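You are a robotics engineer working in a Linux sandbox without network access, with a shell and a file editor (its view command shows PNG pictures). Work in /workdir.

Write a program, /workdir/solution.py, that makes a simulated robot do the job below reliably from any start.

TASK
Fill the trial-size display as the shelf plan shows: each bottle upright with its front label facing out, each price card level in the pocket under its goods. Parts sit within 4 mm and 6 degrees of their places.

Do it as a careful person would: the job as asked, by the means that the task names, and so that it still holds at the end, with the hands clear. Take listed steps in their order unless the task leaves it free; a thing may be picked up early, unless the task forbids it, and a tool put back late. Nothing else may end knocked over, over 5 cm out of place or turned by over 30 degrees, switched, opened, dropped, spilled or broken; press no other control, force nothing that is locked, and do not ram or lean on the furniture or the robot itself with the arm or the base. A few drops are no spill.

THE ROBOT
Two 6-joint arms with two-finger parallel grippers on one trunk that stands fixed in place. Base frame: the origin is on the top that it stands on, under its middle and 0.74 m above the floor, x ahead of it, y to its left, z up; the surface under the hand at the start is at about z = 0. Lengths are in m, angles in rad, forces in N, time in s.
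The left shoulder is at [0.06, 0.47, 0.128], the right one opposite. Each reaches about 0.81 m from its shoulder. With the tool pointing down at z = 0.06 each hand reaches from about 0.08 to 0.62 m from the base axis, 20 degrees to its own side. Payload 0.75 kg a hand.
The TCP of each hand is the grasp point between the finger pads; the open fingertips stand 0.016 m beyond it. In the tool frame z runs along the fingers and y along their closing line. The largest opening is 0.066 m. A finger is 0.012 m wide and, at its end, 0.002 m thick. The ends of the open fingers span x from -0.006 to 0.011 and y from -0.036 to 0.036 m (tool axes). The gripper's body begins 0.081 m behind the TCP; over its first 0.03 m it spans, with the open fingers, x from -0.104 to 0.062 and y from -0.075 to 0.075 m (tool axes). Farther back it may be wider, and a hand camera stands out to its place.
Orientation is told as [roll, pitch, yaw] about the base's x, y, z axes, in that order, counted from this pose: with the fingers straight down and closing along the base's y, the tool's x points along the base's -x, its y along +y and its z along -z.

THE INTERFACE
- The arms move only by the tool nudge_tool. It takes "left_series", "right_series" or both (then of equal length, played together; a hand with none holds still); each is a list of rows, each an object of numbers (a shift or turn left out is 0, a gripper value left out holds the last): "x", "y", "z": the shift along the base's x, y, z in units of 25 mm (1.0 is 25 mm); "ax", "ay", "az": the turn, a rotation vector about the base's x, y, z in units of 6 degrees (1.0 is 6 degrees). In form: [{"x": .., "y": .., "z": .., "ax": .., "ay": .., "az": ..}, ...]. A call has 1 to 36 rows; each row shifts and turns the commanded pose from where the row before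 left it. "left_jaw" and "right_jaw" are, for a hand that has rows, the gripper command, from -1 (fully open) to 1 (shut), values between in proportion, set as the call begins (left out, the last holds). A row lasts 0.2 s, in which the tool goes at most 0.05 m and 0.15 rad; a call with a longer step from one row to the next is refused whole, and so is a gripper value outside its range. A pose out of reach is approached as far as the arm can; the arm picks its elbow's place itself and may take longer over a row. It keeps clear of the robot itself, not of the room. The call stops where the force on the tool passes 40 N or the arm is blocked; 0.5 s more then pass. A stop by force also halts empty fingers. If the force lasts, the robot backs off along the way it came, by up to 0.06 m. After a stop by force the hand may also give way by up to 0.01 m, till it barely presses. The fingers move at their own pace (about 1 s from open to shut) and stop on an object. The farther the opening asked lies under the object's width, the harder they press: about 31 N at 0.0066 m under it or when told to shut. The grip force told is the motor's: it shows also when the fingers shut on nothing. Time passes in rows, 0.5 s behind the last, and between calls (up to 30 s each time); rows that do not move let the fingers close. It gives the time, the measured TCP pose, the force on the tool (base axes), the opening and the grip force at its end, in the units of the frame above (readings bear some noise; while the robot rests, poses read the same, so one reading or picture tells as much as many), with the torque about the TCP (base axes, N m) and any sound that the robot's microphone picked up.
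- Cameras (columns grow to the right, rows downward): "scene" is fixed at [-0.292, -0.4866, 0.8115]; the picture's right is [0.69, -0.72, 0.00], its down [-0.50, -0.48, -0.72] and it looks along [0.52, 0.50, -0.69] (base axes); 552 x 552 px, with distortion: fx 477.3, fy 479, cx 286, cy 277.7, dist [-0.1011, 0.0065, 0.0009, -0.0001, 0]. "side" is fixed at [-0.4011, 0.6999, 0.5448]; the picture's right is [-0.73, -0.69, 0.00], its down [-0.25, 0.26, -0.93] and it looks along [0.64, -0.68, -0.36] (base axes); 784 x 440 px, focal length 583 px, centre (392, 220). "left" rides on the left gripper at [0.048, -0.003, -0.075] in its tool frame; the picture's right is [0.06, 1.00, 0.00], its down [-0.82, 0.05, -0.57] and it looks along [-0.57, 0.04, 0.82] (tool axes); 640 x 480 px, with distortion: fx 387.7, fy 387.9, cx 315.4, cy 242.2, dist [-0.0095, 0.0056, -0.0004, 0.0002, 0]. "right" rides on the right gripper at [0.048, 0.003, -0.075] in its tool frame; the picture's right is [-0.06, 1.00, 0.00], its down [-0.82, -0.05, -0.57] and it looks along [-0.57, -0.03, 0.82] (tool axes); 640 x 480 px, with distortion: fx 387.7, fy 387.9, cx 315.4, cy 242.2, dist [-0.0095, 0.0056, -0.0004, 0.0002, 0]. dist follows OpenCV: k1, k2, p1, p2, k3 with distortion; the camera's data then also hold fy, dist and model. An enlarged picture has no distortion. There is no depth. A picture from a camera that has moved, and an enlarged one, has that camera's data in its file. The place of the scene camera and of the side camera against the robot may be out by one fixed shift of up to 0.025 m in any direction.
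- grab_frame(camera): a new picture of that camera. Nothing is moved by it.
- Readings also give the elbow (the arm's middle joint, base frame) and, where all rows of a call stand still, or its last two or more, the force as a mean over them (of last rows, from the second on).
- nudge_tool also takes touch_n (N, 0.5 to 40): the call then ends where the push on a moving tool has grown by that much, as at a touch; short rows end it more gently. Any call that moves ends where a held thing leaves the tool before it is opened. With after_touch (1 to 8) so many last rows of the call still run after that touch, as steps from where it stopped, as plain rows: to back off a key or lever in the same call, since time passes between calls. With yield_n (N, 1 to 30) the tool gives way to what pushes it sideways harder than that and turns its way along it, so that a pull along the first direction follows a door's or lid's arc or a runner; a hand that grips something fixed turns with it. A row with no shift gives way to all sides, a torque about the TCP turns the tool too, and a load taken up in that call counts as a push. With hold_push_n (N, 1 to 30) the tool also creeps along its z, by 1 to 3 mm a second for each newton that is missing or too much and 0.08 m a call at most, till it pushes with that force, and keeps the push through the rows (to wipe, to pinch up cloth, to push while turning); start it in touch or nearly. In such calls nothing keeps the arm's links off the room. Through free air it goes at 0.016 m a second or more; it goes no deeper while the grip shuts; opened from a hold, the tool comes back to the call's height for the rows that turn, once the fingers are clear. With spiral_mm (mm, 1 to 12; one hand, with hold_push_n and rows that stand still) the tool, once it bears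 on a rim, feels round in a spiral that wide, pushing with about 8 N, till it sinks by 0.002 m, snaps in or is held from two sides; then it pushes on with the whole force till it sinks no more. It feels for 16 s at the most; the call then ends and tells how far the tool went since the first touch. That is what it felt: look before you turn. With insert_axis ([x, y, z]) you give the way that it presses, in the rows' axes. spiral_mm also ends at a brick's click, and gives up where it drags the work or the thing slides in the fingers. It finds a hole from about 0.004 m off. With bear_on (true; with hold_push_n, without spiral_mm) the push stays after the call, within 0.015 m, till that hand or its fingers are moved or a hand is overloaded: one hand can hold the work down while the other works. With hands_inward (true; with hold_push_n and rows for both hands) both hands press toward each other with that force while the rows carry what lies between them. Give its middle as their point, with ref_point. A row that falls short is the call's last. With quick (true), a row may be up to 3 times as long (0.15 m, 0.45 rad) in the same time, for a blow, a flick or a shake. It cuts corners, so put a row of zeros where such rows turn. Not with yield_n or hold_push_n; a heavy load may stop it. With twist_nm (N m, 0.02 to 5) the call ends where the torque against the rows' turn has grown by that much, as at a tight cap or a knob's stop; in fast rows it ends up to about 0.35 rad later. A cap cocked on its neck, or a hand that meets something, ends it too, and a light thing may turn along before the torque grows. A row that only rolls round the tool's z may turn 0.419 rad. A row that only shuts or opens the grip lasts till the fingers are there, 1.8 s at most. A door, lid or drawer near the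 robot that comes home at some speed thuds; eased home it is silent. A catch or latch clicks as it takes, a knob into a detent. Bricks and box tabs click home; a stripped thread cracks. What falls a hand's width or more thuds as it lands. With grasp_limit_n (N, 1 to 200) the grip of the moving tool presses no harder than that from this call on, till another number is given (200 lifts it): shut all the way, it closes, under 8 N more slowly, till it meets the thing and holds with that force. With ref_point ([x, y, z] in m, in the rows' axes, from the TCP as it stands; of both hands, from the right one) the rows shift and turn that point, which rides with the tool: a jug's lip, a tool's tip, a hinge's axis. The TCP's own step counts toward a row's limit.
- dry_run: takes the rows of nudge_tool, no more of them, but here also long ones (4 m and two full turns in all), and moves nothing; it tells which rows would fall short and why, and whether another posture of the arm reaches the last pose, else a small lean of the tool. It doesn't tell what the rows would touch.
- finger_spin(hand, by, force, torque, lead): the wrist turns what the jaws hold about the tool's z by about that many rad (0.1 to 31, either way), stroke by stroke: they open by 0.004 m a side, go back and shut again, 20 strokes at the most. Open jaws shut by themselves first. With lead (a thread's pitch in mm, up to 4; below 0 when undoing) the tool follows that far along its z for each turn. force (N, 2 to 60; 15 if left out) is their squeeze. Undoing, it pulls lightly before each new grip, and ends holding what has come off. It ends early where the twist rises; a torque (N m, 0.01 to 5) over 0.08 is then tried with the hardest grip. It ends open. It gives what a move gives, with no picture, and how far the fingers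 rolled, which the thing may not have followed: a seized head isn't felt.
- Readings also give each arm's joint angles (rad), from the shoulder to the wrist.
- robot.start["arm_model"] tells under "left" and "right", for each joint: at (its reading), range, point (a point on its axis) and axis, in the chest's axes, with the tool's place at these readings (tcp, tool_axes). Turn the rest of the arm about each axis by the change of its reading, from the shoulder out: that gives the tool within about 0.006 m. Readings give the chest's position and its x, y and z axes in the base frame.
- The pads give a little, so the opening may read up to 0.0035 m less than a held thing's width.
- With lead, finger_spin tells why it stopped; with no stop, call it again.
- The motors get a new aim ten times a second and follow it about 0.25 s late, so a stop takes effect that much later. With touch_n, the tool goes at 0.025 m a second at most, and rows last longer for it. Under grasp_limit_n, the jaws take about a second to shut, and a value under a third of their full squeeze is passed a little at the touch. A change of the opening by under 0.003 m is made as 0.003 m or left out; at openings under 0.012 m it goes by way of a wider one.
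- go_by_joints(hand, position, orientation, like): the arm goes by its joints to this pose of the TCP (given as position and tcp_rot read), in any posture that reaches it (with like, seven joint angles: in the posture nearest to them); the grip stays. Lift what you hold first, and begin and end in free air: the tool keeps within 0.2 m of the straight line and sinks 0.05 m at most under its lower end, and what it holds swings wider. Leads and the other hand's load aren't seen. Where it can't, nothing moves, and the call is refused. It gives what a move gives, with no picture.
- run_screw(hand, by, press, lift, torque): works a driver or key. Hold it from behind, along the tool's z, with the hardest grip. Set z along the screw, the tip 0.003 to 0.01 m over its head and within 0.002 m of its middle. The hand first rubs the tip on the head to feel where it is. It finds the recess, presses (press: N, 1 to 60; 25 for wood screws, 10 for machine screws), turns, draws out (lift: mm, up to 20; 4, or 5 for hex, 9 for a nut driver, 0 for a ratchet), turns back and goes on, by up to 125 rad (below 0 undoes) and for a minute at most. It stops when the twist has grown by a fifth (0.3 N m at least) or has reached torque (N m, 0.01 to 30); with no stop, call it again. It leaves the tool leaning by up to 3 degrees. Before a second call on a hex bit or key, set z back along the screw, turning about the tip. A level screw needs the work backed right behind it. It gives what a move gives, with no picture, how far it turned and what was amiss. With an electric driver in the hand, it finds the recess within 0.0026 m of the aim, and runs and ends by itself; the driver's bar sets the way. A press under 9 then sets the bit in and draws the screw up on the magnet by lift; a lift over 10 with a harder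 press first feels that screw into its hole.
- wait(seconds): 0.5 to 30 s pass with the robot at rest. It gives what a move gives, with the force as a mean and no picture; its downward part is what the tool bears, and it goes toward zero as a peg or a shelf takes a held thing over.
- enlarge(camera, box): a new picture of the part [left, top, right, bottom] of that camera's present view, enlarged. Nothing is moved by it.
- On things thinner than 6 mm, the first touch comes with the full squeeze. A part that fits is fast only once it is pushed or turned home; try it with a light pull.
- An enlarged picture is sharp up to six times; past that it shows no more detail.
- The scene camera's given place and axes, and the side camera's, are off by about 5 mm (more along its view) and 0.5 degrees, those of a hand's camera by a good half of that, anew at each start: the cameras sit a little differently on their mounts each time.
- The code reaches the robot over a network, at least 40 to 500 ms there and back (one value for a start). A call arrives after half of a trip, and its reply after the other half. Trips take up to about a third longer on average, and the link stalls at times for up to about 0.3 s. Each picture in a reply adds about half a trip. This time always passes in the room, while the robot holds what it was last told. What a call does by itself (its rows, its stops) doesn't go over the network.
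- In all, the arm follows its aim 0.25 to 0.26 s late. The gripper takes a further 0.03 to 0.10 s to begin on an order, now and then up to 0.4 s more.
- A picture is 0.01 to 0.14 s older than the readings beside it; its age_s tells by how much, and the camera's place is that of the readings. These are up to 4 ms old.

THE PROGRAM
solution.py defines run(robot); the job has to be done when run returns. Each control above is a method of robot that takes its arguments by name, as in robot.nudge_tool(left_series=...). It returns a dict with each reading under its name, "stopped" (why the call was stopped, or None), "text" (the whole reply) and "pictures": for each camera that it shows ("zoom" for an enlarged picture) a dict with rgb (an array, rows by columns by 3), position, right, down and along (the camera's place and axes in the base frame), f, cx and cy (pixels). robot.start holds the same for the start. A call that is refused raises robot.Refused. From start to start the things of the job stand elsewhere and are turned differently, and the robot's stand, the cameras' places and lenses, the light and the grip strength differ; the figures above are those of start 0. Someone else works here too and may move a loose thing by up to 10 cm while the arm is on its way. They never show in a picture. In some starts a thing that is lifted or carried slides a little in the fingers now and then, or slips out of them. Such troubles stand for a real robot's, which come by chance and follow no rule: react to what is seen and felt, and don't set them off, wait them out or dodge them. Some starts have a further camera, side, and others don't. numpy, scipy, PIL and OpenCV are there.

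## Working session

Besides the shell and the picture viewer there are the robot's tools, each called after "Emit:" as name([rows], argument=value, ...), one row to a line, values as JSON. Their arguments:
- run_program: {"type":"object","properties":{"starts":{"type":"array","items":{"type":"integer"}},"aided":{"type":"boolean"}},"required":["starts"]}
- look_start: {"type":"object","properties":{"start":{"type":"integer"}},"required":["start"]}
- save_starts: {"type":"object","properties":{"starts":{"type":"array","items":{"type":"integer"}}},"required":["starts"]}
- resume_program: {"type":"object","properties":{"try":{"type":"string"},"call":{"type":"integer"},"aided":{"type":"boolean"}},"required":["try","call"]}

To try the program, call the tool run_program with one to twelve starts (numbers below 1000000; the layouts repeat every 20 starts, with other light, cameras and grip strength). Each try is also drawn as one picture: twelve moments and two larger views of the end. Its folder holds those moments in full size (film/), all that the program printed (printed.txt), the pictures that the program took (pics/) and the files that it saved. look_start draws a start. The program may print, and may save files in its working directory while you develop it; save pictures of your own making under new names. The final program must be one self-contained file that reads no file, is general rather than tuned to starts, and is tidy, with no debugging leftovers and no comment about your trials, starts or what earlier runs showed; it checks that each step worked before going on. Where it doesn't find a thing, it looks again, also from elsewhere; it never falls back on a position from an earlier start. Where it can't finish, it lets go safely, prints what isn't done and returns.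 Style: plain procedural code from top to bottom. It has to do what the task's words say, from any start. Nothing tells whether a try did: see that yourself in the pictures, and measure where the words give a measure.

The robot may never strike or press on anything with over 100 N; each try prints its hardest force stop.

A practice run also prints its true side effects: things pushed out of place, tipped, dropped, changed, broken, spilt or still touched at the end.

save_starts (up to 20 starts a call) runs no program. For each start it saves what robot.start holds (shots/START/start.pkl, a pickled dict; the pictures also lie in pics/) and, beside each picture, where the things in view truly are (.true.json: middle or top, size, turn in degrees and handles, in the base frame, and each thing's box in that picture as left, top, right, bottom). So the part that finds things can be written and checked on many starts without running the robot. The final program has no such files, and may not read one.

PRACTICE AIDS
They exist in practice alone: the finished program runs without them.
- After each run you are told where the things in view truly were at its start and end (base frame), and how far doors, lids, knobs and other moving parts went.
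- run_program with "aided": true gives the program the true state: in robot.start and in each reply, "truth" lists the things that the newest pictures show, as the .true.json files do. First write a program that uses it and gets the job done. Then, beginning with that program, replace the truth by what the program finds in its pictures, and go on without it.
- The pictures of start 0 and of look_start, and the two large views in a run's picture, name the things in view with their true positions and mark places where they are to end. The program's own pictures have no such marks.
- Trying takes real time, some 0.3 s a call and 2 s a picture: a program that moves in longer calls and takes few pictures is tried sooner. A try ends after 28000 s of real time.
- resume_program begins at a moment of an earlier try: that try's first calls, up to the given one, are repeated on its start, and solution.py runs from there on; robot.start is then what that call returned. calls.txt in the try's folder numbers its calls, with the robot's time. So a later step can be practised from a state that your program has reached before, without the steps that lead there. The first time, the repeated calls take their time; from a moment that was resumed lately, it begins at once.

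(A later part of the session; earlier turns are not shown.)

```bash
cd /workdir; python3 -c "
import cv2,numpy as np
ims=[cv2.imread(f'shots/{s}/pics/000_{c}.png') for s in (5,9,10) for c in ('left','right')]
cv2.imwrite('v/a.png',np.vstack([np.hstack(ims[i:i+2]) for i in (0,2,4)]))
"; cat shots/5/pics/000_scene.json; python3 - <<E
import json,glob
names={}
for f in glob.glob('/workdir/shots/*/pics/*.true.json'):
    d=json.load(open(f))
    for k in d:
        if k not in('things','time_s'): print(f,k,d[k])
    for t in d['things']:
        names.setdefault(t['name'],set()).update(t.keys())
        if 'trial' not in t['name'] and 'tester' not in t['name'] and 'cap' not in t['name']: print(f,t)
print(names)
E
```

```text
{"position": [-0.0704, 0.0144, 0.6368], "right": [0.1588, -0.9873, 0.0], "down": [-0.7926, -0.1274, -0.5963], "along": [0.5887, 0.0947, -0.8028], "f": 328.3, "cx": 286.0, "cy": 277.7, "fy": 329.4, "dist": [-0.1011, 0.0065, 0.0009, -0.0001, 0], "model": "radial", "age_s": 0.025}/workdir/shots/3/pics/000_side.true.json {'name': 'shelf plan', 'centre': [0.569, 0.086, 0.133], 'size': [0.42, 0.193, 0.265], 'yaw': -90.0, 'tilt': 0, 'foot_top_z': [0.0, 0.265], 'box': [228, 164, 352, 299]}
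/workdir/shots/3/pics/000_scene.true.json {'name': 'shelf plan', 'centre': [0.569, 0.086, 0.133], 'size': [0.42, 0.193, 0.265], 'yaw': -90.0, 'tilt': 0, 'foot_top_z': [0.0, 0.265], 'box': [61, 125, 275, 340]}
/workdir/shots/3/pics/000_right.true.json {'name': 'shelf plan', 'centre': [0.569, 0.086, 0.133], 'size': [0.42, 0.193, 0.265], 'yaw': -90.0, 'tilt': 0, 'foot_top_z': [0.0, 0.265], 'box': [399, 237, 641, 487]}
/workdir/shots/3/pics/000_left.true.json {'name': 'shelf plan', 'centre': [0.569, 0.086, 0.133], 'size': [0.42, 0.193, 0.265], 'yaw': -90.0, 'tilt': 0, 'foot_top_z': [0.0, 0.265], 'box': [96, 271, 579, 486]}
/workdir/shots/5/pics/000_side.true.json {'name': 'shelf plan', 'centre': [0.571, 0.137, 0.133], 'size': [0.42, 0.193, 0.265], 'yaw': -80.0, 'tilt': 0, 'foot_top_z': [0.0, 0.265], 'box': [400, 140, 580, 298]}
/workdir/shots/5/pics/000_scene.true.json {'name': 'shelf plan', 'centre': [0.571, 0.137, 0.133], 'size': [0.42, 0.193, 0.265], 'yaw': -80.0, 'tilt': 0, 'foot_top_z': [0.0, 0.265], 'box': [184, 131, 367, 255]}
/workdir/shots/5/pics/000_right.true.json {'name': 'shelf plan', 'centre': [0.571, 0.137, 0.133], 'size': [0.42, 0.193, 0.265], 'yaw': -80.0, 'tilt': 0, 'foot_top_z': [0.0, 0.265], 'box': [324, 205, 641, 487]}
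/workdir/shots/5/pics/000_left.true.json {'name': 'shelf plan', 'centre': [0.571, 0.137, 0.133], 'size': [0.42, 0.193, 0.265], 'yaw': -80.0, 'tilt': 0, 'foot_top_z': [0.0, 0.265], 'box': [69, 242, 531, 486]}
/workdir/shots/17/pics/000_side.true.json {'name': 'shelf plan', 'centre': [0.56, 0.185, 0.133], 'size': [0.42, 0.193, 0.265], 'yaw': -95.0, 'tilt': 0, 'foot_top_z': [0.0, 0.265], 'box': [256, 180, 356, 276]}
/workdir/shots/17/pics/000_scene.true.json {'name': 'shelf plan', 'centre': [0.56, 0.185, 0.133], 'size': [0.42, 0.193, 0.265], 'yaw': -95.0, 'tilt': 0, 'foot_top_z': [0.0, 0.265], 'box': [353, 185, 572, 512]}
/workdir/shots/17/pics/000_right.true.json {'name': 'shelf plan', 'centre': [0.56, 0.185, 0.133], 'size': [0.42, 0.193, 0.265], 'yaw': -95.0, 'tilt': 0, 'foot_top_z': [0.0, 0.265], 'box': [329, 240, 641, 487]}
/workdir/shots/17/pics/000_left.true.json {'name': 'shelf plan', 'centre': [0.56, 0.185, 0.133], 'size': [0.42, 0.193, 0.265], 'yaw': -95.0, 'tilt': 0, 'foot_top_z': [0.0, 0.265], 'box': [-10, 163, 407, 487]}
/workdir/shots/9/pics/000_side.true.json {'name': 'shelf plan', 'centre': [0.56, 0.082, 0.133], 'size': [0.42, 0.193, 0.265], 'yaw': -97.0, 'tilt': 0, 'foot_top_z': [0.0, 0.265], 'box': [73, 102, 305, 364]}
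/workdir/shots/9/pics/000_scene.true.json {'name': 'shelf plan', 'centre': [0.56, 0.082, 0.133], 'size': [0.42, 0.193, 0.265], 'yaw': -97.0, 'tilt': 0, 'foot_top_z': [0.0, 0.265], 'box': [305, 151, 474, 314]}
/workdir/shots/9/pics/000_right.true.json {'name': 'shelf plan', 'centre': [0.56, 0.082, 0.133], 'size': [0.42, 0.193, 0.265], 'yaw': -97.0, 'tilt': 0, 'foot_top_z': [0.0, 0.265], 'box': [372, 208, 641, 487]}
/workdir/shots/9/pics/000_left.true.json {'name': 'shelf plan', 'centre': [0.56, 0.082, 0.133], 'size': [0.42, 0.193, 0.265], 'yaw': -97.0, 'tilt': 0, 'foot_top_z': [0.0, 0.265], 'box': [-10, 219, 518, 486]}
/workdir/shots/2/pics/000_side.true.json {'name': 'shelf plan', 'centre': [0.59, 0.03, 0.133], 'size': [0.42, 0.193, 0.265], 'yaw': -86.0, 'tilt': 0, 'foot_top_z': [0.0, 0.265], 'box': [571, 120, 770, 440]}
/workdir/shots/2/pics/000_scene.true.json {'name': 'shelf plan', 'centre': [0.59, 0.03, 0.133], 'size': [0.42, 0.193, 0.265], 'yaw': -86.0, 'tilt': 0, 'foot_top_z': [0.0, 0.265], 'box': [347, 159, 519, 355]}
/workdir/shots/2/pics/000_right.true.json {'name': 'shelf plan', 'centre': [0.59, 0.03, 0.133], 'size': [0.42, 0.193, 0.265], 'yaw': -86.0, 'tilt': 0, 'foot_top_z': [0.0, 0.265], 'box': [359, 260, 641, 487]}
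/workdir/shots/2/pics/000_left.true.json {'name': 'shelf plan', 'centre': [0.59, 0.03, 0.133], 'size': [0.42, 0.193, 0.265], 'yaw': -86.0, 'tilt': 0, 'foot_top_z': [0.0, 0.265], 'box': [-10, 204, 529, 486]}
/workdir/shots/11/pics/000_side.true.json {'name': 'shelf plan', 'centre': [0.565, 0.08, 0.133], 'size': [0.42, 0.193, 0.265], 'yaw': -90.0, 'tilt': 0, 'foot_top_z': [0.0, 0.265], 'box': [277, 169, 375, 281]}
/workdir/shots/11/pics/000_scene.true.json {'name': 'shelf plan', 'centre': [0.565, 0.08, 0.133], 'size': [0.42, 0.193, 0.265], 'yaw': -90.0, 'tilt': 0, 'foot_top_z': [0.0, 0.265], 'box': [43, 195, 265, 523]}
/workdir/shots/11/pics/000_right.true.json {'name': 'shelf plan', 'centre': [0.565, 0.08, 0.133], 'size': [0.42, 0.193, 0.265], 'yaw': -90.0, 'tilt': 0, 'foot_top_z': [0.0, 0.265], 'box': [339, 214, 641, 487]}
/workdir/shots/11/pics/000_left.true.json {'name': 'shelf plan', 'centre': [0.565, 0.08, 0.133], 'size': [0.42, 0.193, 0.265], 'yaw': -90.0, 'tilt': 0, 'foot_top_z': [0.0, 0.265], 'box': [82, 292, 548, 486]}
/workdir/shots/13/pics/000_side.true.json {'name': 'shelf plan', 'centre': [0.603, 0.08, 0.133], 'size': [0.42, 0.193, 0.265], 'yaw': -90.0, 'tilt': 0, 'foot_top_z': [0.0, 0.265], 'box': [445, 138, 593, 290]}
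/workdir/shots/13/pics/000_scene.true.json {'name': 'shelf plan', 'centre': [0.603, 0.08, 0.133], 'size': [0.42, 0.193, 0.265], 'yaw': -90.0, 'tilt': 0, 'foot_top_z': [0.0, 0.265], 'box': [354, 57, 577, 289]}
/workdir/shots/13/pics/000_right.true.json {'name': 'shelf plan', 'centre': [0.603, 0.08, 0.133], 'size': [0.42, 0.193, 0.265], 'yaw': -90.0, 'tilt': 0, 'foot_top_z': [0.0, 0.265], 'box': [372, 247, 641, 487]}
/workdir/shots/13/pics/000_left.true.json {'name': 'shelf plan', 'centre': [0.603, 0.08, 0.133], 'size': [0.42, 0.193, 0.265], 'yaw': -90.0, 'tilt': 0, 'foot_top_z': [0.0, 0.265], 'box': [71, 235, 561, 486]}
/workdir/shots/14/pics/000_side.true.json {'name': 'shelf plan', 'centre': [0.546, 0.08, 0.133], 'size': [0.42, 0.193, 0.265], 'yaw': -87.0, 'tilt': 0, 'foot_top_z': [0.0, 0.265], 'box': [526, 101, 742, 399]}
/workdir/shots/14/pics/000_scene.true.json {'name': 'shelf plan', 'centre': [0.546, 0.08, 0.133], 'size': [0.42, 0.193, 0.265], 'yaw': -87.0, 'tilt': 0, 'foot_top_z': [0.0, 0.265], 'box': [213, 101, 403, 242]}
/workdir/shots/14/pics/000_right.true.json {'name': 'shelf plan', 'centre': [0.546, 0.08, 0.133], 'size': [0.42, 0.193, 0.265], 'yaw': -87.0, 'tilt': 0, 'foot_top_z': [0.0, 0.265], 'box': [399, 170, 641, 487]}
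/workdir/shots/14/pics/000_left.true.json {'name': 'shelf plan', 'centre': [0.546, 0.08, 0.133], 'size': [0.42, 0.193, 0.265], 'yaw': -87.0, 'tilt': 0, 'foot_top_z': [0.0, 0.265], 'box': [52, 268, 553, 486]}
/workdir/shots/19/pics/000_side.true.json {'name': 'shelf plan', 'centre': [0.592, 0.072, 0.133], 'size': [0.42, 0.193, 0.265], 'yaw': -85.0, 'tilt': 0, 'foot_top_z': [0.0, 0.265], 'box': [176, 134, 349, 287]}
/workdir/shots/19/pics/000_scene.true.json {'name': 'shelf plan', 'centre': [0.592, 0.072, 0.133], 'size': [0.42, 0.193, 0.265], 'yaw': -85.0, 'tilt': 0, 'foot_top_z': [0.0, 0.265], 'box': [351, 151, 553, 340]}
/workdir/shots/19/pics/000_right.true.json {'name': 'shelf plan', 'centre': [0.592, 0.072, 0.133], 'size': [0.42, 0.193, 0.265], 'yaw': -85.0, 'tilt': 0, 'foot_top_z': [0.0, 0.265], 'box': [355, 240, 641, 487]}
/workdir/shots/19/pics/000_left.true.json {'name': 'shelf plan', 'centre': [0.592, 0.072, 0.133], 'size': [0.42, 0.193, 0.265], 'yaw': -85.0, 'tilt': 0, 'foot_top_z': [0.0, 0.265], 'box': [60, 200, 562, 486]}
/workdir/shots/10/pics/000_side.true.json {'name': 'shelf plan', 'centre': [0.552, 0.07, 0.133], 'size': [0.42, 0.193, 0.265], 'yaw': -91.0, 'tilt': 0, 'foot_top_z': [0.0, 0.265], 'box': [484, 59, 678, 347]}
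/workdir/shots/10/pics/000_scene.true.json {'name': 'shelf plan', 'centre': [0.552, 0.07, 0.133], 'size': [0.42, 0.193, 0.265], 'yaw': -91.0, 'tilt': 0, 'foot_top_z': [0.0, 0.265], 'box': [223, 115, 434, 269]}
/workdir/shots/10/pics/000_right.true.json {'name': 'shelf plan', 'centre': [0.552, 0.07, 0.133], 'size': [0.42, 0.193, 0.265], 'yaw': -91.0, 'tilt': 0, 'foot_top_z': [0.0, 0.265], 'box': [328, 208, 641, 487]}
/workdir/shots/10/pics/000_left.true.json {'name': 'shelf plan', 'centre': [0.552, 0.07, 0.133], 'size': [0.42, 0.193, 0.265], 'yaw': -91.0, 'tilt': 0, 'foot_top_z': [0.0, 0.265], 'box': [-10, 218, 520, 486]}
/workdir/shots/18/pics/000_side.true.json {'name': 'shelf plan', 'centre': [0.564, 0.07, 0.133], 'size': [0.42, 0.193, 0.265], 'yaw': -88.0, 'tilt': 0, 'foot_top_z': [0.0, 0.265], 'box': [487, 144, 704, 350]}
/workdir/shots/18/pics/000_scene.true.json {'name': 'shelf plan', 'centre': [0.564, 0.07, 0.133], 'size': [0.42, 0.193, 0.265], 'yaw': -88.0, 'tilt': 0, 'foot_top_z': [0.0, 0.265], 'box': [71, 151, 241, 349]}
/workdir/shots/18/pics/000_right.true.json {'name': 'shelf plan', 'centre': [0.564, 0.07, 0.133], 'size': [0.42, 0.193, 0.265], 'yaw': -88.0, 'tilt': 0, 'foot_top_z': [0.0, 0.265], 'box': [366, 218, 641, 487]}
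/workdir/shots/18/pics/000_left.true.json {'name': 'shelf plan', 'centre': [0.564, 0.07, 0.133], 'size': [0.42, 0.193, 0.265], 'yaw': -88.0, 'tilt': 0, 'foot_top_z': [0.0, 0.265], 'box': [-10, 224, 501, 486]}
/workdir/shots/15/pics/000_side.true.json {'name': 'shelf plan', 'centre': [0.584, 0.091, 0.133], 'size': [0.42, 0.193, 0.265], 'yaw': -89.0, 'tilt': 0, 'foot_top_z': [0.0, 0.265], 'box': [233, 179, 367, 291]}
/workdir/shots/15/pics/000_scene.true.json {'name': 'shelf plan', 'centre': [0.584, 0.091, 0.133], 'size': [0.42, 0.193, 0.265], 'yaw': -89.0, 'tilt': 0, 'foot_top_z': [0.0, 0.265], 'box': [22, 223, 216, 512]}
/workdir/shots/15/pics/000_right.true.json {'name': 'shelf plan', 'centre': [0.584, 0.091, 0.133], 'size': [0.42, 0.193, 0.265], 'yaw': -89.0, 'tilt': 0, 'foot_top_z': [0.0, 0.265], 'box': [363, 231, 641, 487]}
/workdir/shots/15/pics/000_left.true.json {'name': 'shelf plan', 'centre': [0.584, 0.091, 0.133], 'size': [0.42, 0.193, 0.265], 'yaw': -89.0, 'tilt': 0, 'foot_top_z': [0.0, 0.265], 'box': [58, 205, 534, 486]}
/workdir/shots/12/pics/000_side.true.json {'name': 'shelf plan', 'centre': [0.596, 0.088, 0.133], 'size': [0.42, 0.193, 0.265], 'yaw': -94.0, 'tilt': 0, 'foot_top_z': [0.0, 0.265], 'box': [466, 133, 691, 331]}
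/workdir/shots/12/pics/000_scene.true.json {'name': 'shelf plan', 'centre': [0.596, 0.088, 0.133], 'size': [0.42, 0.193, 0.265], 'yaw': -94.0, 'tilt': 0, 'foot_top_z': [0.0, 0.265], 'box': [50, 140, 241, 338]}
/workdir/shots/12/pics/000_right.true.json {'name': 'shelf plan', 'centre': [0.596, 0.088, 0.133], 'size': [0.42, 0.193, 0.265], 'yaw': -94.0, 'tilt': 0, 'foot_top_z': [0.0, 0.265], 'box': [370, 231, 641, 487]}
/workdir/shots/12/pics/000_left.true.json {'name': 'shelf plan', 'centre': [0.596, 0.088, 0.133], 'size': [0.42, 0.193, 0.265], 'yaw': -94.0, 'tilt': 0, 'foot_top_z': [0.0, 0.265], 'box': [81, 214, 587, 486]}
{'trial floor cleaner bottle': {'yaw', 'box', 'foot_top_z', 'name', 'centre', 'size', 'tilt'}, 'trial floor cleaner price card': {'yaw', 'box', 'foot_top_z', 'name', 'centre', 'size', 'tilt'}, 'trial disinfectant bottle': {'yaw', 'box', 'foot_top_z', 'name', 'centre', 'size', 'tilt'}, 'trial disinfectant price card': {'yaw', 'box', 'foot_top_z', 'name', 'centre', 'size', 'tilt'}, 'trial toilet cleaner bottle': {'yaw', 'box', 'foot_top_z', 'name', 'centre', 'size', 'tilt'}, 'trial toilet cleaner price card': {'yaw', 'box', 'foot_top_z', 'name', 'centre', 'size', 'tilt'}, 'trial bathroom cleaner bottle': {'yaw', 'box', 'foot_top_z', 'name', 'centre', 'size', 'tilt'}, 'trial bathroom cleaner price card': {'yaw', 'box', 'foot_top_z', 'name', 'centre', 'size', 'tilt'}, 'lavender tester bottle': {'yaw', 'box', 'foot_top_z', 'name', 'centre', 'size', 'tilt'}, 'lime tester bottle': {'yaw', 'box', 'foot_top_z', 'name', 'centre', 'size', 'tilt'}, 'sandal tester bottle': {'yaw', 'box', 'foot_top_z', 'name', 'centre', 'size', 'tilt'}, 'shelf plan': {'yaw', 'box', 'foot_top_z', 'name', 'centre', 'size', 'tilt'}, 'orange spray cap': {'yaw', 'box', 'foot_top_z', 'name',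 'centre', 'size', 'tilt'}, 'purple spray cap': {'yaw', 'box', 'foot_top_z', 'name', 'centre', 'size', 'tilt'}, 'green spray cap': {'yaw', 'box', 'foot_top_z', 'name', 'centre', 'size', 'tilt'}}
```

View /workdir/v/a.png

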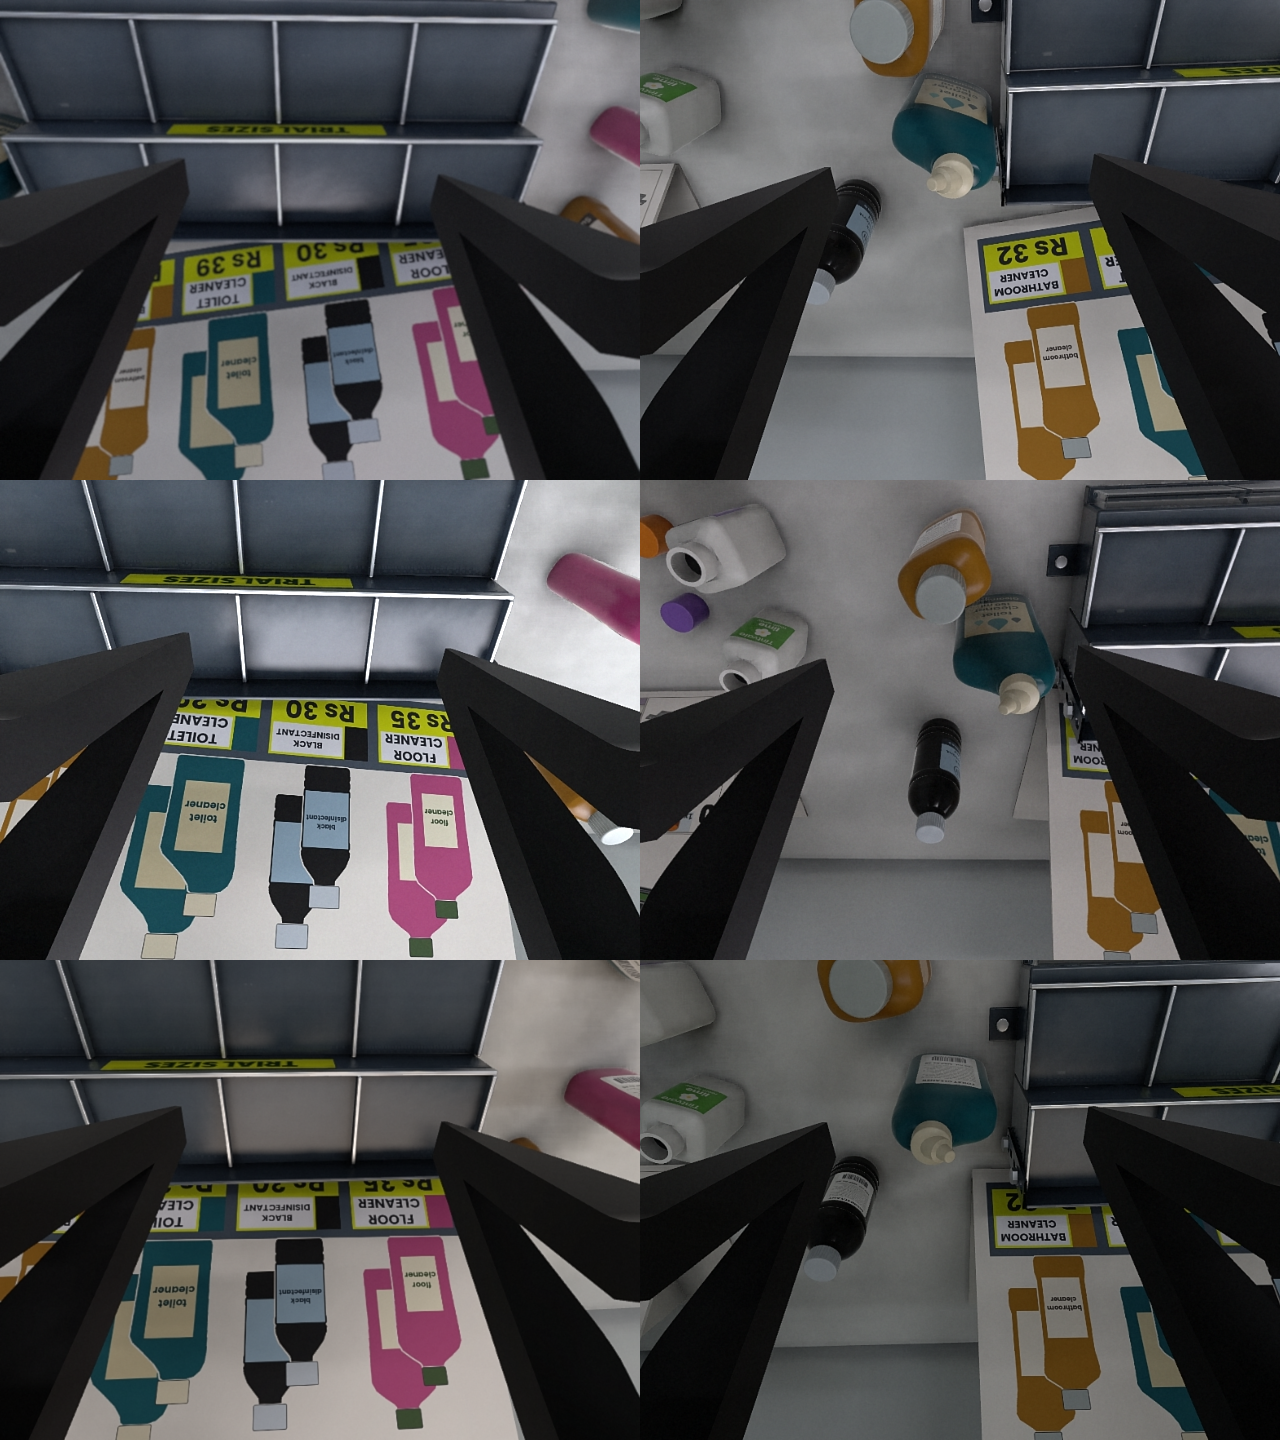

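```bash
cd /workdir; cat > solution.py <<'E'
import numpy as np, time, pickle
def run(robot):
    s=robot.start
    print([k for k in s]); print(s.get('truth'))
    print([a for a in dir(robot) if not a.startswith('_')])
    t=time.time()
    r=robot.nudge_tool(left_series=[{}]); print(r['text'],list(r['pictures']),list(r),time.time()-t)
    for i in range(2):
        r=robot.nudge_tool(left_series=[{'z':0.01}]); print(r['left_position'],r['left_tcp_rot'],list(r['pictures']),r['time'])
    r=robot.dry_run(left_series=[{'y':-20}]); print(r)
    for cam,box in (('scene',[240,200,430,390]),('scene',[245,230,337,322]),('scene',[320,280,412,372]),('scene',[310,105,510,305]),('side',[270,210,490,350]),('side',[275,265,405,340])):
        r=robot.enlarge(camera=cam,box=box); p=r['pictures']['zoom']
        print({k:(v if k!='rgb' else v.shape) for k,v in p.items()}, list(r))
    r=robot.grab_frame(camera='left'); print(r['text'],list(r))
E
```

```text
(no output)
```

Emit:
run_program(starts=[0], aided=true)

```text
start 0: the program ran to its end; ended at 8 s after 11 calls; force stops 0; side effects: none; picture: runs/003_start0/film.png
truly, at the start (base frame, m): trial floor cleaner bottle middle [0.073, -0.242, 0.073], turned 119.0 degrees; trial floor cleaner bottle middle [0.37, 0.285, 0.073], turned 94.0 degrees; trial floor cleaner price card middle [0.202, -0.066, 0.031], turned -90.0 degrees; trial disinfectant bottle middle [0.191, 0.272, 0.066], turned 12.0 degrees; trial disinfectant bottle middle [0.458, -0.311, 0.066], turned 177.0 degrees; trial disinfectant price card middle [0.202, 0.118, 0.031], turned -90.0 degrees; trial toilet cleaner bottle middle [0.369, -0.335, 0.075], turned -107.0 degrees; trial toilet cleaner bottle middle [0.3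, 0.245, 0.075], turned -74.0 degrees; trial toilet cleaner price card middle [0.202, -0.158, 0.031], turned -90.0 degrees; trial bathroom cleaner bottle middle [0.238, -0.175, 0.073], turned 92.0 degrees; trial bathroom cleaner bottle middle [0.471, 0.286, 0.073], turned -152.0 degrees; trial bathroom cleaner price card middle [0.202, 0.026, 0.031], turned -90.0 degrees; lavender tester bottle middle [0.3, -0.455, 0.046], turned -78.0 degrees; sandal tester bottle middle [0.22, -0.455, 0.046], turned -82.0 degrees; lime tester bottle middle [0.38, -0.455, 0.046], turned -110.0 degrees; orange spray cap middle [0.295, -0.53, 0.013], turned -90.0 degrees
truly, at the end (base frame, m): trial floor cleaner bottle middle [0.073, -0.242, 0.073], turned 119.0 degrees; trial floor cleaner bottle middle [0.37, 0.285, 0.073], turned 94.0 degrees; trial floor cleaner price card middle [0.202, -0.066, 0.031], turned -90.0 degrees; trial disinfectant bottle middle [0.191, 0.272, 0.066], turned 12.0 degrees; trial disinfectant bottle middle [0.458, -0.311, 0.066], turned 177.0 degrees; trial disinfectant price card middle [0.202, 0.118, 0.031], turned -90.0 degrees; trial toilet cleaner bottle middle [0.369, -0.335, 0.075], turned -107.0 degrees; trial toilet cleaner bottle middle [0.3, 0.245, 0.075], turned -74.0 degrees; trial toilet cleaner price card middle [0.202, -0.158, 0.031], turned -90.0 degrees; trial bathroom cleaner bottle middle [0.238, -0.175, 0.073], turned 92.0 degrees; trial bathroom cleaner bottle middle [0.471, 0.286, 0.073], turned -152.0 degrees; trial bathroom cleaner price card middle [0.202, 0.026, 0.031], turned -90.0 degrees; lavender tester bottle middle [0.3, -0.455, 0.046], turned -78.0 degrees; sandal tester bottle middle [0.22, -0.455, 0.046], turned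 -82.0 degrees; lime tester bottle middle [0.38, -0.455, 0.046], turned -110.0 degrees; orange spray cap middle [0.295, -0.53, 0.013], turned -90.0 degrees
'foot_top_z': [0.0, 0.092]}, {'name': 'lime tester bottle', 'centre': [0.38, -0.455, 0.046], 'size': [0.041, 0.041, 0.092], 'yaw': -110.0, 'tilt': 0, 'foot_top_z': [0.0, 0.092]}, {'name': 'orange spray cap', 'centre': [0.295, -0.53, 0.013], 'size': [0.026, 0.026, 0.025], 'yaw': -90.0, 'tilt': 0, 'foot_top_z': [0.0, 0.025]}], 'pictures': {}}
{'position': array([-0.292 , -0.4866,  0.8115]), 'right': array([ 0.6904, -0.7235,  0.    ]), 'down': array([-0.5021, -0.4791, -0.7199]), 'along': array([ 0.5209,  0.497 , -0.694 ]), 'f': 1369.3, 'cx': 132.6, 'cy': 225.7, 'age_s': 0.021, 'rgb': (552, 552, 3)} ['stopped', 'text', '2.87 times; it has an f, cx and cy of its own', 'truth', 'pictures']
{'position': array([-0.292 , -0.4866,  0.8115]), 'right': array([ 0.6904, -0.7235,  0.    ]), 'down': array([-0.5021, -0.4791, -0.7199]), 'along': array([ 0.5209,  0.497 , -0.694 ]), 'f': 2855.6, 'cx': 245.8, 'cy': 286.2, 'age_s': 0.017, 'rgb': (552, 552, 3)} ['stopped', 'text', '5.98 times; it has an f, cx and cy of its own', 'truth', 'pictures']
{'position': array([-0.292 , -0.4866,  0.8115]), 'right': array([ 0.6904, -0.7235,  0.    ]), 'down': array([-0.5021, -0.4791, -0.7199]), 'along': array([ 0.5209,  0.497 , -0.694 ]), 'f': 2822.3, 'cx': -201.4, 'cy': -11.6, 'age_s': 0.023, 'rgb': (552, 552, 3)} ['stopped', 'text', '5.91 times; it has an f, cx and cy of its own', 'truth', 'pictures']
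{'position': array([-0.292 , -0.4866,  0.8115]), 'right': array([ 0.6904, -0.7235,  0.    ]), 'down': array([-0.5021, -0.4791, -0.7199]), 'along': array([ 0.5209,  0.497 , -0.694 ]), 'f': 1261.3, 'cx': -63.5, 'cy': 475.9, 'age_s': 0.032, 'rgb': (552, 552, 3)} ['stopped', 'text', '2.64 times; it has an f, cx and cy of its own', 'truth', 'pictures']
{'position': array([-0.4011,  0.6999,  0.5448]), 'right': array([-0.7269, -0.6868,  0.    ]), 'down': array([-0.249 ,  0.2635, -0.932 ]), 'along': array([ 0.6401, -0.6774, -0.3625]), 'f': 1832.7, 'cx': 429.7, 'cy': 31.4, 'age_s': 0.019, 'rgb': (440, 784, 3)} ['stopped', 'text', '3.14 times; it has an f, cx and cy of its own', 'truth', 'pictures']
{'position': array([-0.4011,  0.6999,  0.5448]), 'right': array([-0.7269, -0.6868,  0.    ]), 'down': array([-0.249 ,  0.2635, -0.932 ]), 'along': array([ 0.6401, -0.6774, -0.3625]), 'f': 3421.1, 'cx': 697.1, 'cy': -264.0, 'age_s': 0.018, 'rgb': (440, 784, 3)} ['stopped', 'text', '5.87 times; it has an f, cx and cy of its own', 'truth', 'pictures']
taken ['stopped', 'text', 'taken', 'truth', 'pictures']
```

```bash
cd /workdir/runs/003_start0; ls . pics film; cat calls.txt | cut -c1-200; grep -v "^\[{'name" printed.txt | cut -c1-700 | head -40
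```

```text
.:
calls.txt
film
film.png
pics
printed.txt
solution.py

film:
00_0s.png
01_0s.png
02_0s.png
03_5s.png
04_5s.png
05_5s.png
06_5s.png
07_5s.png
08_5s.png
09_8s.png
10_8s.png
11_8s.png

pics:
000_left.json
000_left.png
000_right.json
000_right.png
000_scene.json
000_scene.png
000_side.json
000_side.png
005_zoom.json
005_zoom.png
006_zoom.json
006_zoom.png
007_zoom.json
007_zoom.png
009_zoom.json
009_zoom.png
010_zoom.json
010_zoom.png
011_zoom.json
011_zoom.png
012_left.json
012_left.png
1 1.0 s nudge_tool
2 2.1 s nudge_tool
3 3.2 s nudge_tool
4 3.6 s dry_run
5 4.1 s enlarge
6 4.7 s enlarge
7 5.4 s enlarge
8 6.0 s enlarge
9 6.7 s enlarge
10 7.3 s enlarge
11 8.0 s grab_frame
['stopped', 'text', 'time', 'left_position', 'left_tcp_rot', 'left_contact_force', 'left_ft_torque', 'left_finger_gap', 'left_gripper_force', 'left_joint angles', 'left_elbow', 'right_position', 'right_tcp_rot', 'right_contact_force', 'right_ft_torque', 'right_finger_gap', 'right_gripper_force', 'right_joint angles', 'right_elbow', 'chest position', 'chest axes', 'truth', 'pictures', 'arm_model']
['Refused', 'start']
time: 1.0
left_position: [0.3962, 0.4695, 0.2843]
left_tcp_rot: [0.002, 0.017, 0.0]
left_contact_force: [-2.4, -0.3, -1.8]
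left_mean force: [-2.68, 0.18, -2.21]
left_ft_torque: [0.02, -0.17, 0.01]
left_finger_gap: 0.0661
left_gripper_force: 0.0
left_joint angles: [0.003, -0.051, 0.0, 1.442, -0.002, 1.768, 0.002]
left_elbow: [0.105, 0.4701, 0.4311]
right_position: [0.2933, -0.3603, 0.2904]
right_tcp_rot: [-0.007, 0.014, 0.002]
right_contact_force: [-2.6, -0.5, -2.6]
right_mean force: [-2.12, -0.6, -2.6]
right_ft_torque: [0.03, -0.24, -0.03]
right_finger_gap: 0.0661
right_gripper_force: 0.0
right_joint angles: [0.44, -0.305, 0.0, 1.682, 0.0, 1.78, 0.438]
right_elbow: [0.03, -0.484, 0.4319]
left joints allow a turn about the tool's z of: [2.967, -2.967]
chest position: [0.0001, -0.0, 0.1279]
chest axes: [[1.0, 0.0, 0.0], [0.0, 1.0, 0.0], [0.0, 0.0, 1.0]] [] ['stopped', 'text', 'time', 'left_position', 'left_tcp_rot', 'left_contact_force', 'left_mean force', 'left_ft_torque', 'left_finger_gap', 'left_gripper_force', 'left_joint angles', 'left_elbow', 'right_position', 'right_tcp_rot', 'right_contact_force', 'right_mean force', 'right_ft_torque', 'right_finger_gap', 'right_gripper_force', 'right_joint angles', 'right_elbow', "left joints allow a turn about the tool's z of", 'chest position', 'chest axes', 'truth', 'pictures'] 0.4738187789916992
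[0.3962, 0.4695, 0.2843] [0.002, 0.017, 0.0] [] 2.1
[0.3962, 0.4695, 0.2844] [0.002, 0.017, 0.0] [] 3.2
{'stopped': None, 'text': 'left hand would fall short: row 1 (row 1: joint 5 at its end (1 is at the shoulder); short by 0.146 m and 0.0 rad; no clear posture reaches the last pose from here)', 'left hand would fall short': 'row 1 (row 1: joint 5 at its end (1 is at the shoulder); short by 0.146 m and 0.0 rad; no clear posture reaches the last pose from here)', 'truth': [{'name': 'trial floor cleaner bottle', 'centre': [0.073, -0.242, 0.073], 'size': [0.056, 0.034, 0.146], 'yaw': 119.0, 'tilt': 0, 'foot_top_z': [0.0, 0.146]}, {'name': 'trial floor cleaner bottle', 'centre': [0.37, 0.285, 0.073], 'size': [0.056, 0.034, 0.146], 'yaw': 94.0, 'tilt': 0, 'foot_top_z': [0.0, 0.146]}, {'name': 'tri
{'position': array([-0.292 , -0.4866,  0.8115]), 'right': array([ 0.6904, -0.7235,  0.    ]), 'down': array([-0.5021, -0.4791, -0.7199]), 'along': array([ 0.5209,  0.497 , -0.694 ]), 'f': 1369.3, 'cx': 132.6, 'cy': 225.7, 'age_s': 0.021, 'rgb': (552, 552, 3)} ['stopped', 'text', '2.87 times; it has an f, cx and cy of its own', 'truth', 'pictures']
{'position': array([-0.292 , -0.4866,  0.8115]), 'right': array([ 0.6904, -0.7235,  0.    ]), 'down': array([-0.5021, -0.4791, -0.7199]), 'along': array([ 0.5209,  0.497 , -0.694 ]), 'f': 2855.6, 'cx': 245.8, 'cy': 286.2, 'age_s': 0.017, 'rgb': (552, 552, 3)} ['stopped', 'text', '5.98 times; it has an f, cx and cy of its own', 'truth', 'pictures']
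{'position': array([-0.292 , -0.4866,  0.8115]), 'right': array([ 0.6904, -0.7235,  0.    ]), 'down': array([-0.5021, -0.4791, -0.7199]), 'along': array([ 0.5209,  0.497 , -0.694 ]), 'f': 2822.3, 'cx': -201.4, 'cy': -11.6, 'age_s': 0.023, 'rgb': (552, 552, 3)} ['stopped', 'text', '5.91 times; it has an f, cx and cy of its own', 'truth', 'pictures']
{'position': array([-0.292 , -0.4866,  0.8115]), 'right': array([ 0.6904, -0.7235,  0.    ]), 'down': array([-0.5021, -0.4791, -0.7199]), 'along': array([ 0.5209,  0.497 , -0.694 ]), 'f': 1261.3, 'cx': -63.5, 'cy': 475.9, 'age_s': 0.032, 'rgb': (552, 552, 3)} ['stopped', 'text', '2.64 times; it has an f, cx and cy of its own', 'truth', 'pictures']
{'position': array([-0.4011,  0.6999,  0.5448]), 'right': array([-0.7269, -0.6868,  0.    ]), 'down': array([-0.249 ,  0.2635, -0.932 ]), 'along': array([ 0.6401, -0.6774, -0.3625]), 'f': 1832.7, 'cx': 429.7, 'cy': 31.4, 'age_s': 0.019, 'rgb': (440, 784, 3)} ['stopped', 'text', '3.14 times; it has an f, cx and cy of its own', 'truth', 'pictures']
{'position': array([-0.4011,  0.6999,  0.5448]), 'right': array([-0.7269, -0.6868,  0.    ]), 'down': array([-0.249 ,  0.2635, -0.932 ]), 'along': array([ 0.6401, -0.6774, -0.3625]), 'f': 3421.1, 'cx': 697.1, 'cy': -264.0, 'age_s': 0.018, 'rgb': (440, 784, 3)} ['stopped', 'text', '5.87 times; it has an f, cx and cy of its own', 'truth', 'pictures']
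taken ['stopped', 'text', 'taken', 'truth', 'pictures']
```

View /workdir/runs/003_start0/film.png

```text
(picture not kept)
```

```bash
cd /workdir; python3 -c "
import cv2,numpy as np
P='runs/003_start0/pics/'
a=np.hstack([cv2.imread(P+f'{n:03d}_zoom.png') for n in (5,6,7)])
b=np.hstack([cv2.imread(P+f'{n:03d}_zoom.png') for n in (10,11)])
b=np.pad(b,((0,0),(0,a.shape[1]-b.shape[1]),(0,0)))
cv2.imwrite('v/a.png',np.vstack([a,b]))
"
```

```text
(no output)
```

View /workdir/v/a.png

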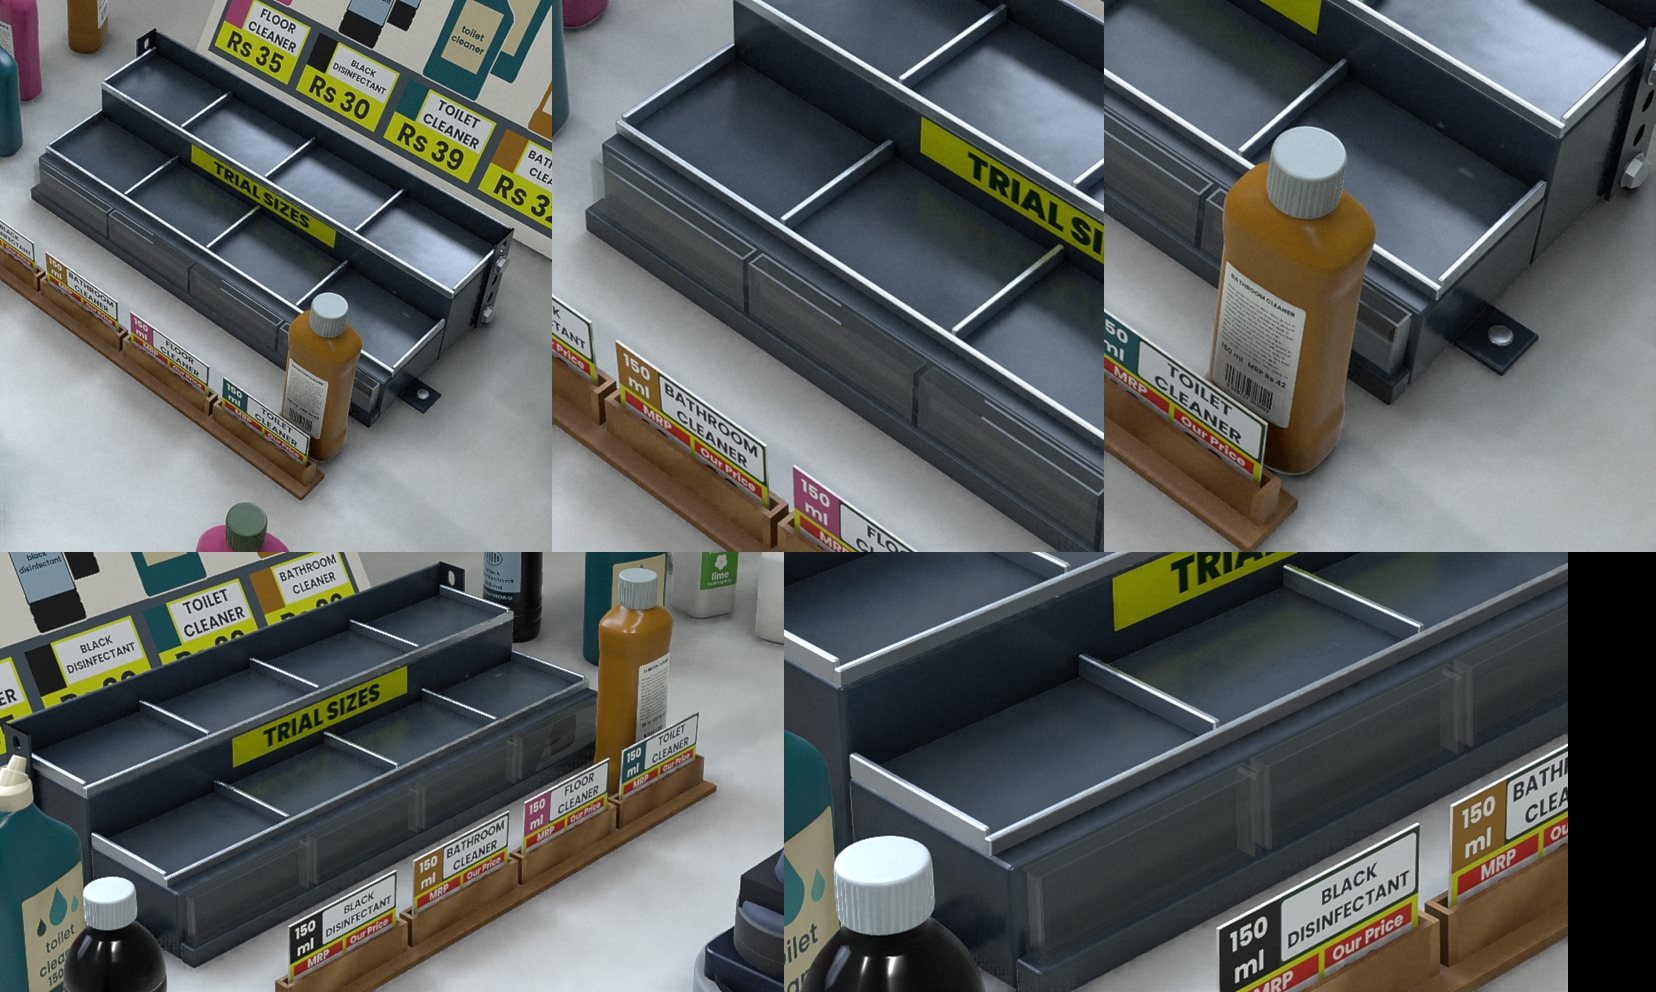

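View /workdir/runs/003_start0/pics/009_zoom.png

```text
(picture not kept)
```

```bash
cd /workdir; mkdir -p dev; cat > dev/base.py <<'E'
import numpy as np, pickle, time, cv2
from scipy.spatial.transform import Rotation as Rot
R0=np.diag([-1.,1,-1])
def rv(v): return Rot.from_rotvec(v).as_matrix()
def lg(R): return Rot.from_matrix(R).as_rotvec()
def Rz(a): return rv([0,0,a])
def Ry(a): return rv([0,a,0])
def tool(az,pitch,flip=False,spin=0.):
    "fingers lean by pitch toward azimuth az"
    return Rz(az)@Ry(-pitch)@Rz(spin+(np.pi if flip else 0))@R0
def rpose(r,h): return np.array(r[h+'_position']),Rot.from_euler('xyz',r[h+'_tcp_rot']).as_matrix()@R0
SH={'left':np.array([.06,.47,.128]),'right':np.array([.06,-.47,.128])}
LOG=[]
class W: pass
def keep(r,**k):
    d={a:b for a,b in r.items() if a not in('text','pictures','arm_model')}
    d['pictures']={c:{a:b for a,b in p.items() if a!='rgb'} for c,p in r['pictures'].items()}
    d.update(k); LOG.append(d)
def rows(p0,Ra,p1,Rb,step=.04,turn=.13):
    w=lg(Rb@Ra.T); d=p1-p0
    n=int(max(1,np.ceil(np.linalg.norm(d)/step),np.ceil(np.linalg.norm(w)/turn)))
    d=d/n/.025; w=np.degrees(w)/n/6
    return [dict(x=d[0],y=d[1],z=d[2],ax=w[0],ay=w[1],az=w[2])]*n
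def init(robot):
    W.robot=robot; W.r=robot.start; W.cmd={h:rpose(W.r,h) for h in SH}; keep(W.r); W.n=0
def go(h,p,R,step=.04,**k):
    p=np.array(p,float); rs=[{a:float(b) for a,b in x.items()} for x in rows(*W.cmd[h],p,R,step)]
    while rs:
        W.r=W.robot.nudge_tool(**{h+'_series':rs[:34]+[{}]},**k); rs=rs[34:]
    W.cmd[h]=(p,R); a,b=rpose(W.r,h); keep(W.r,hand=h,cmd=(p,R))
    print(h,np.round(p,3),'err mm',np.round((a-p)*1e3,1),'deg',np.round(np.degrees(lg(b@R.T)),1),W.r['stopped'],W.r[h+'_contact_force'])
def snap(c,box=None,tag=''):
    r=W.robot.grab_frame(camera=c) if box is None else W.robot.enlarge(camera=c,box=box)
    p=list(r['pictures'].values())[0]; W.n+=1
    cv2.imwrite(f'im{W.n:03d}.png',p['rgb'][...,::-1]); keep(r,im=W.n,cam=c,box=box,tag=tag,reading={a:b for a,b in W.r.items() if a not in('text','pictures','truth')})
    return p
def done(): pickle.dump(LOG,open('log.pkl','wb'))
E
cat dev/base.py > solution.py; cat >> solution.py <<'E'
def run(robot):
    init(robot); D=np.radians
    y0=np.mean([t['centre'][1] for t in robot.start['truth'] if 'card' in t['name']])
    for h,s in (('left',1),('right',-1)): go(h,[.2,s*.40,.30],tool(0,0))
    for h,s in (('left',1),('right',-1)):
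        for (x,y,z,az,pi,spin) in [(.22,.25,.28,-30,0,0),(.22,.12,.26,0,0,0),(.22,.12,.18,0,0,0),(.22,.02,.18,0,0,0),(.2,.05,.14,0,15,0),(.2,.05,.14,0,30,0),(.25,.12,.14,-30,10,0),(.28,.12,.12,-90,0,0),(.28,.12,.12,-90,25,0),(.28,.0,.12,-90,25,0),(.3,.0,.22,-60,25,0),(.3,.1,.22,-60,25,60),(.3,.1,.22,-60,25,120),(.32,.1,.22,-60,25,170),(.32,.0,.22,-60,35,170),(.38,.0,.22,-45,35,170),(.28,.0,.14,-80,35,170),(.28,.1,.14,-80,15,170),(.3,.1,.25,-60,15,90),(.22,.12,.26,0,0,0),(.2,.4,.3,0,0,0)]:
            go(h,[x,s*y+(y0 if y<.3 else 0),z],tool(s*D(az),D(pi),spin=s*D(spin)))
            if y<.3: snap(h)
    done()
E
```

```text
(no output)
```

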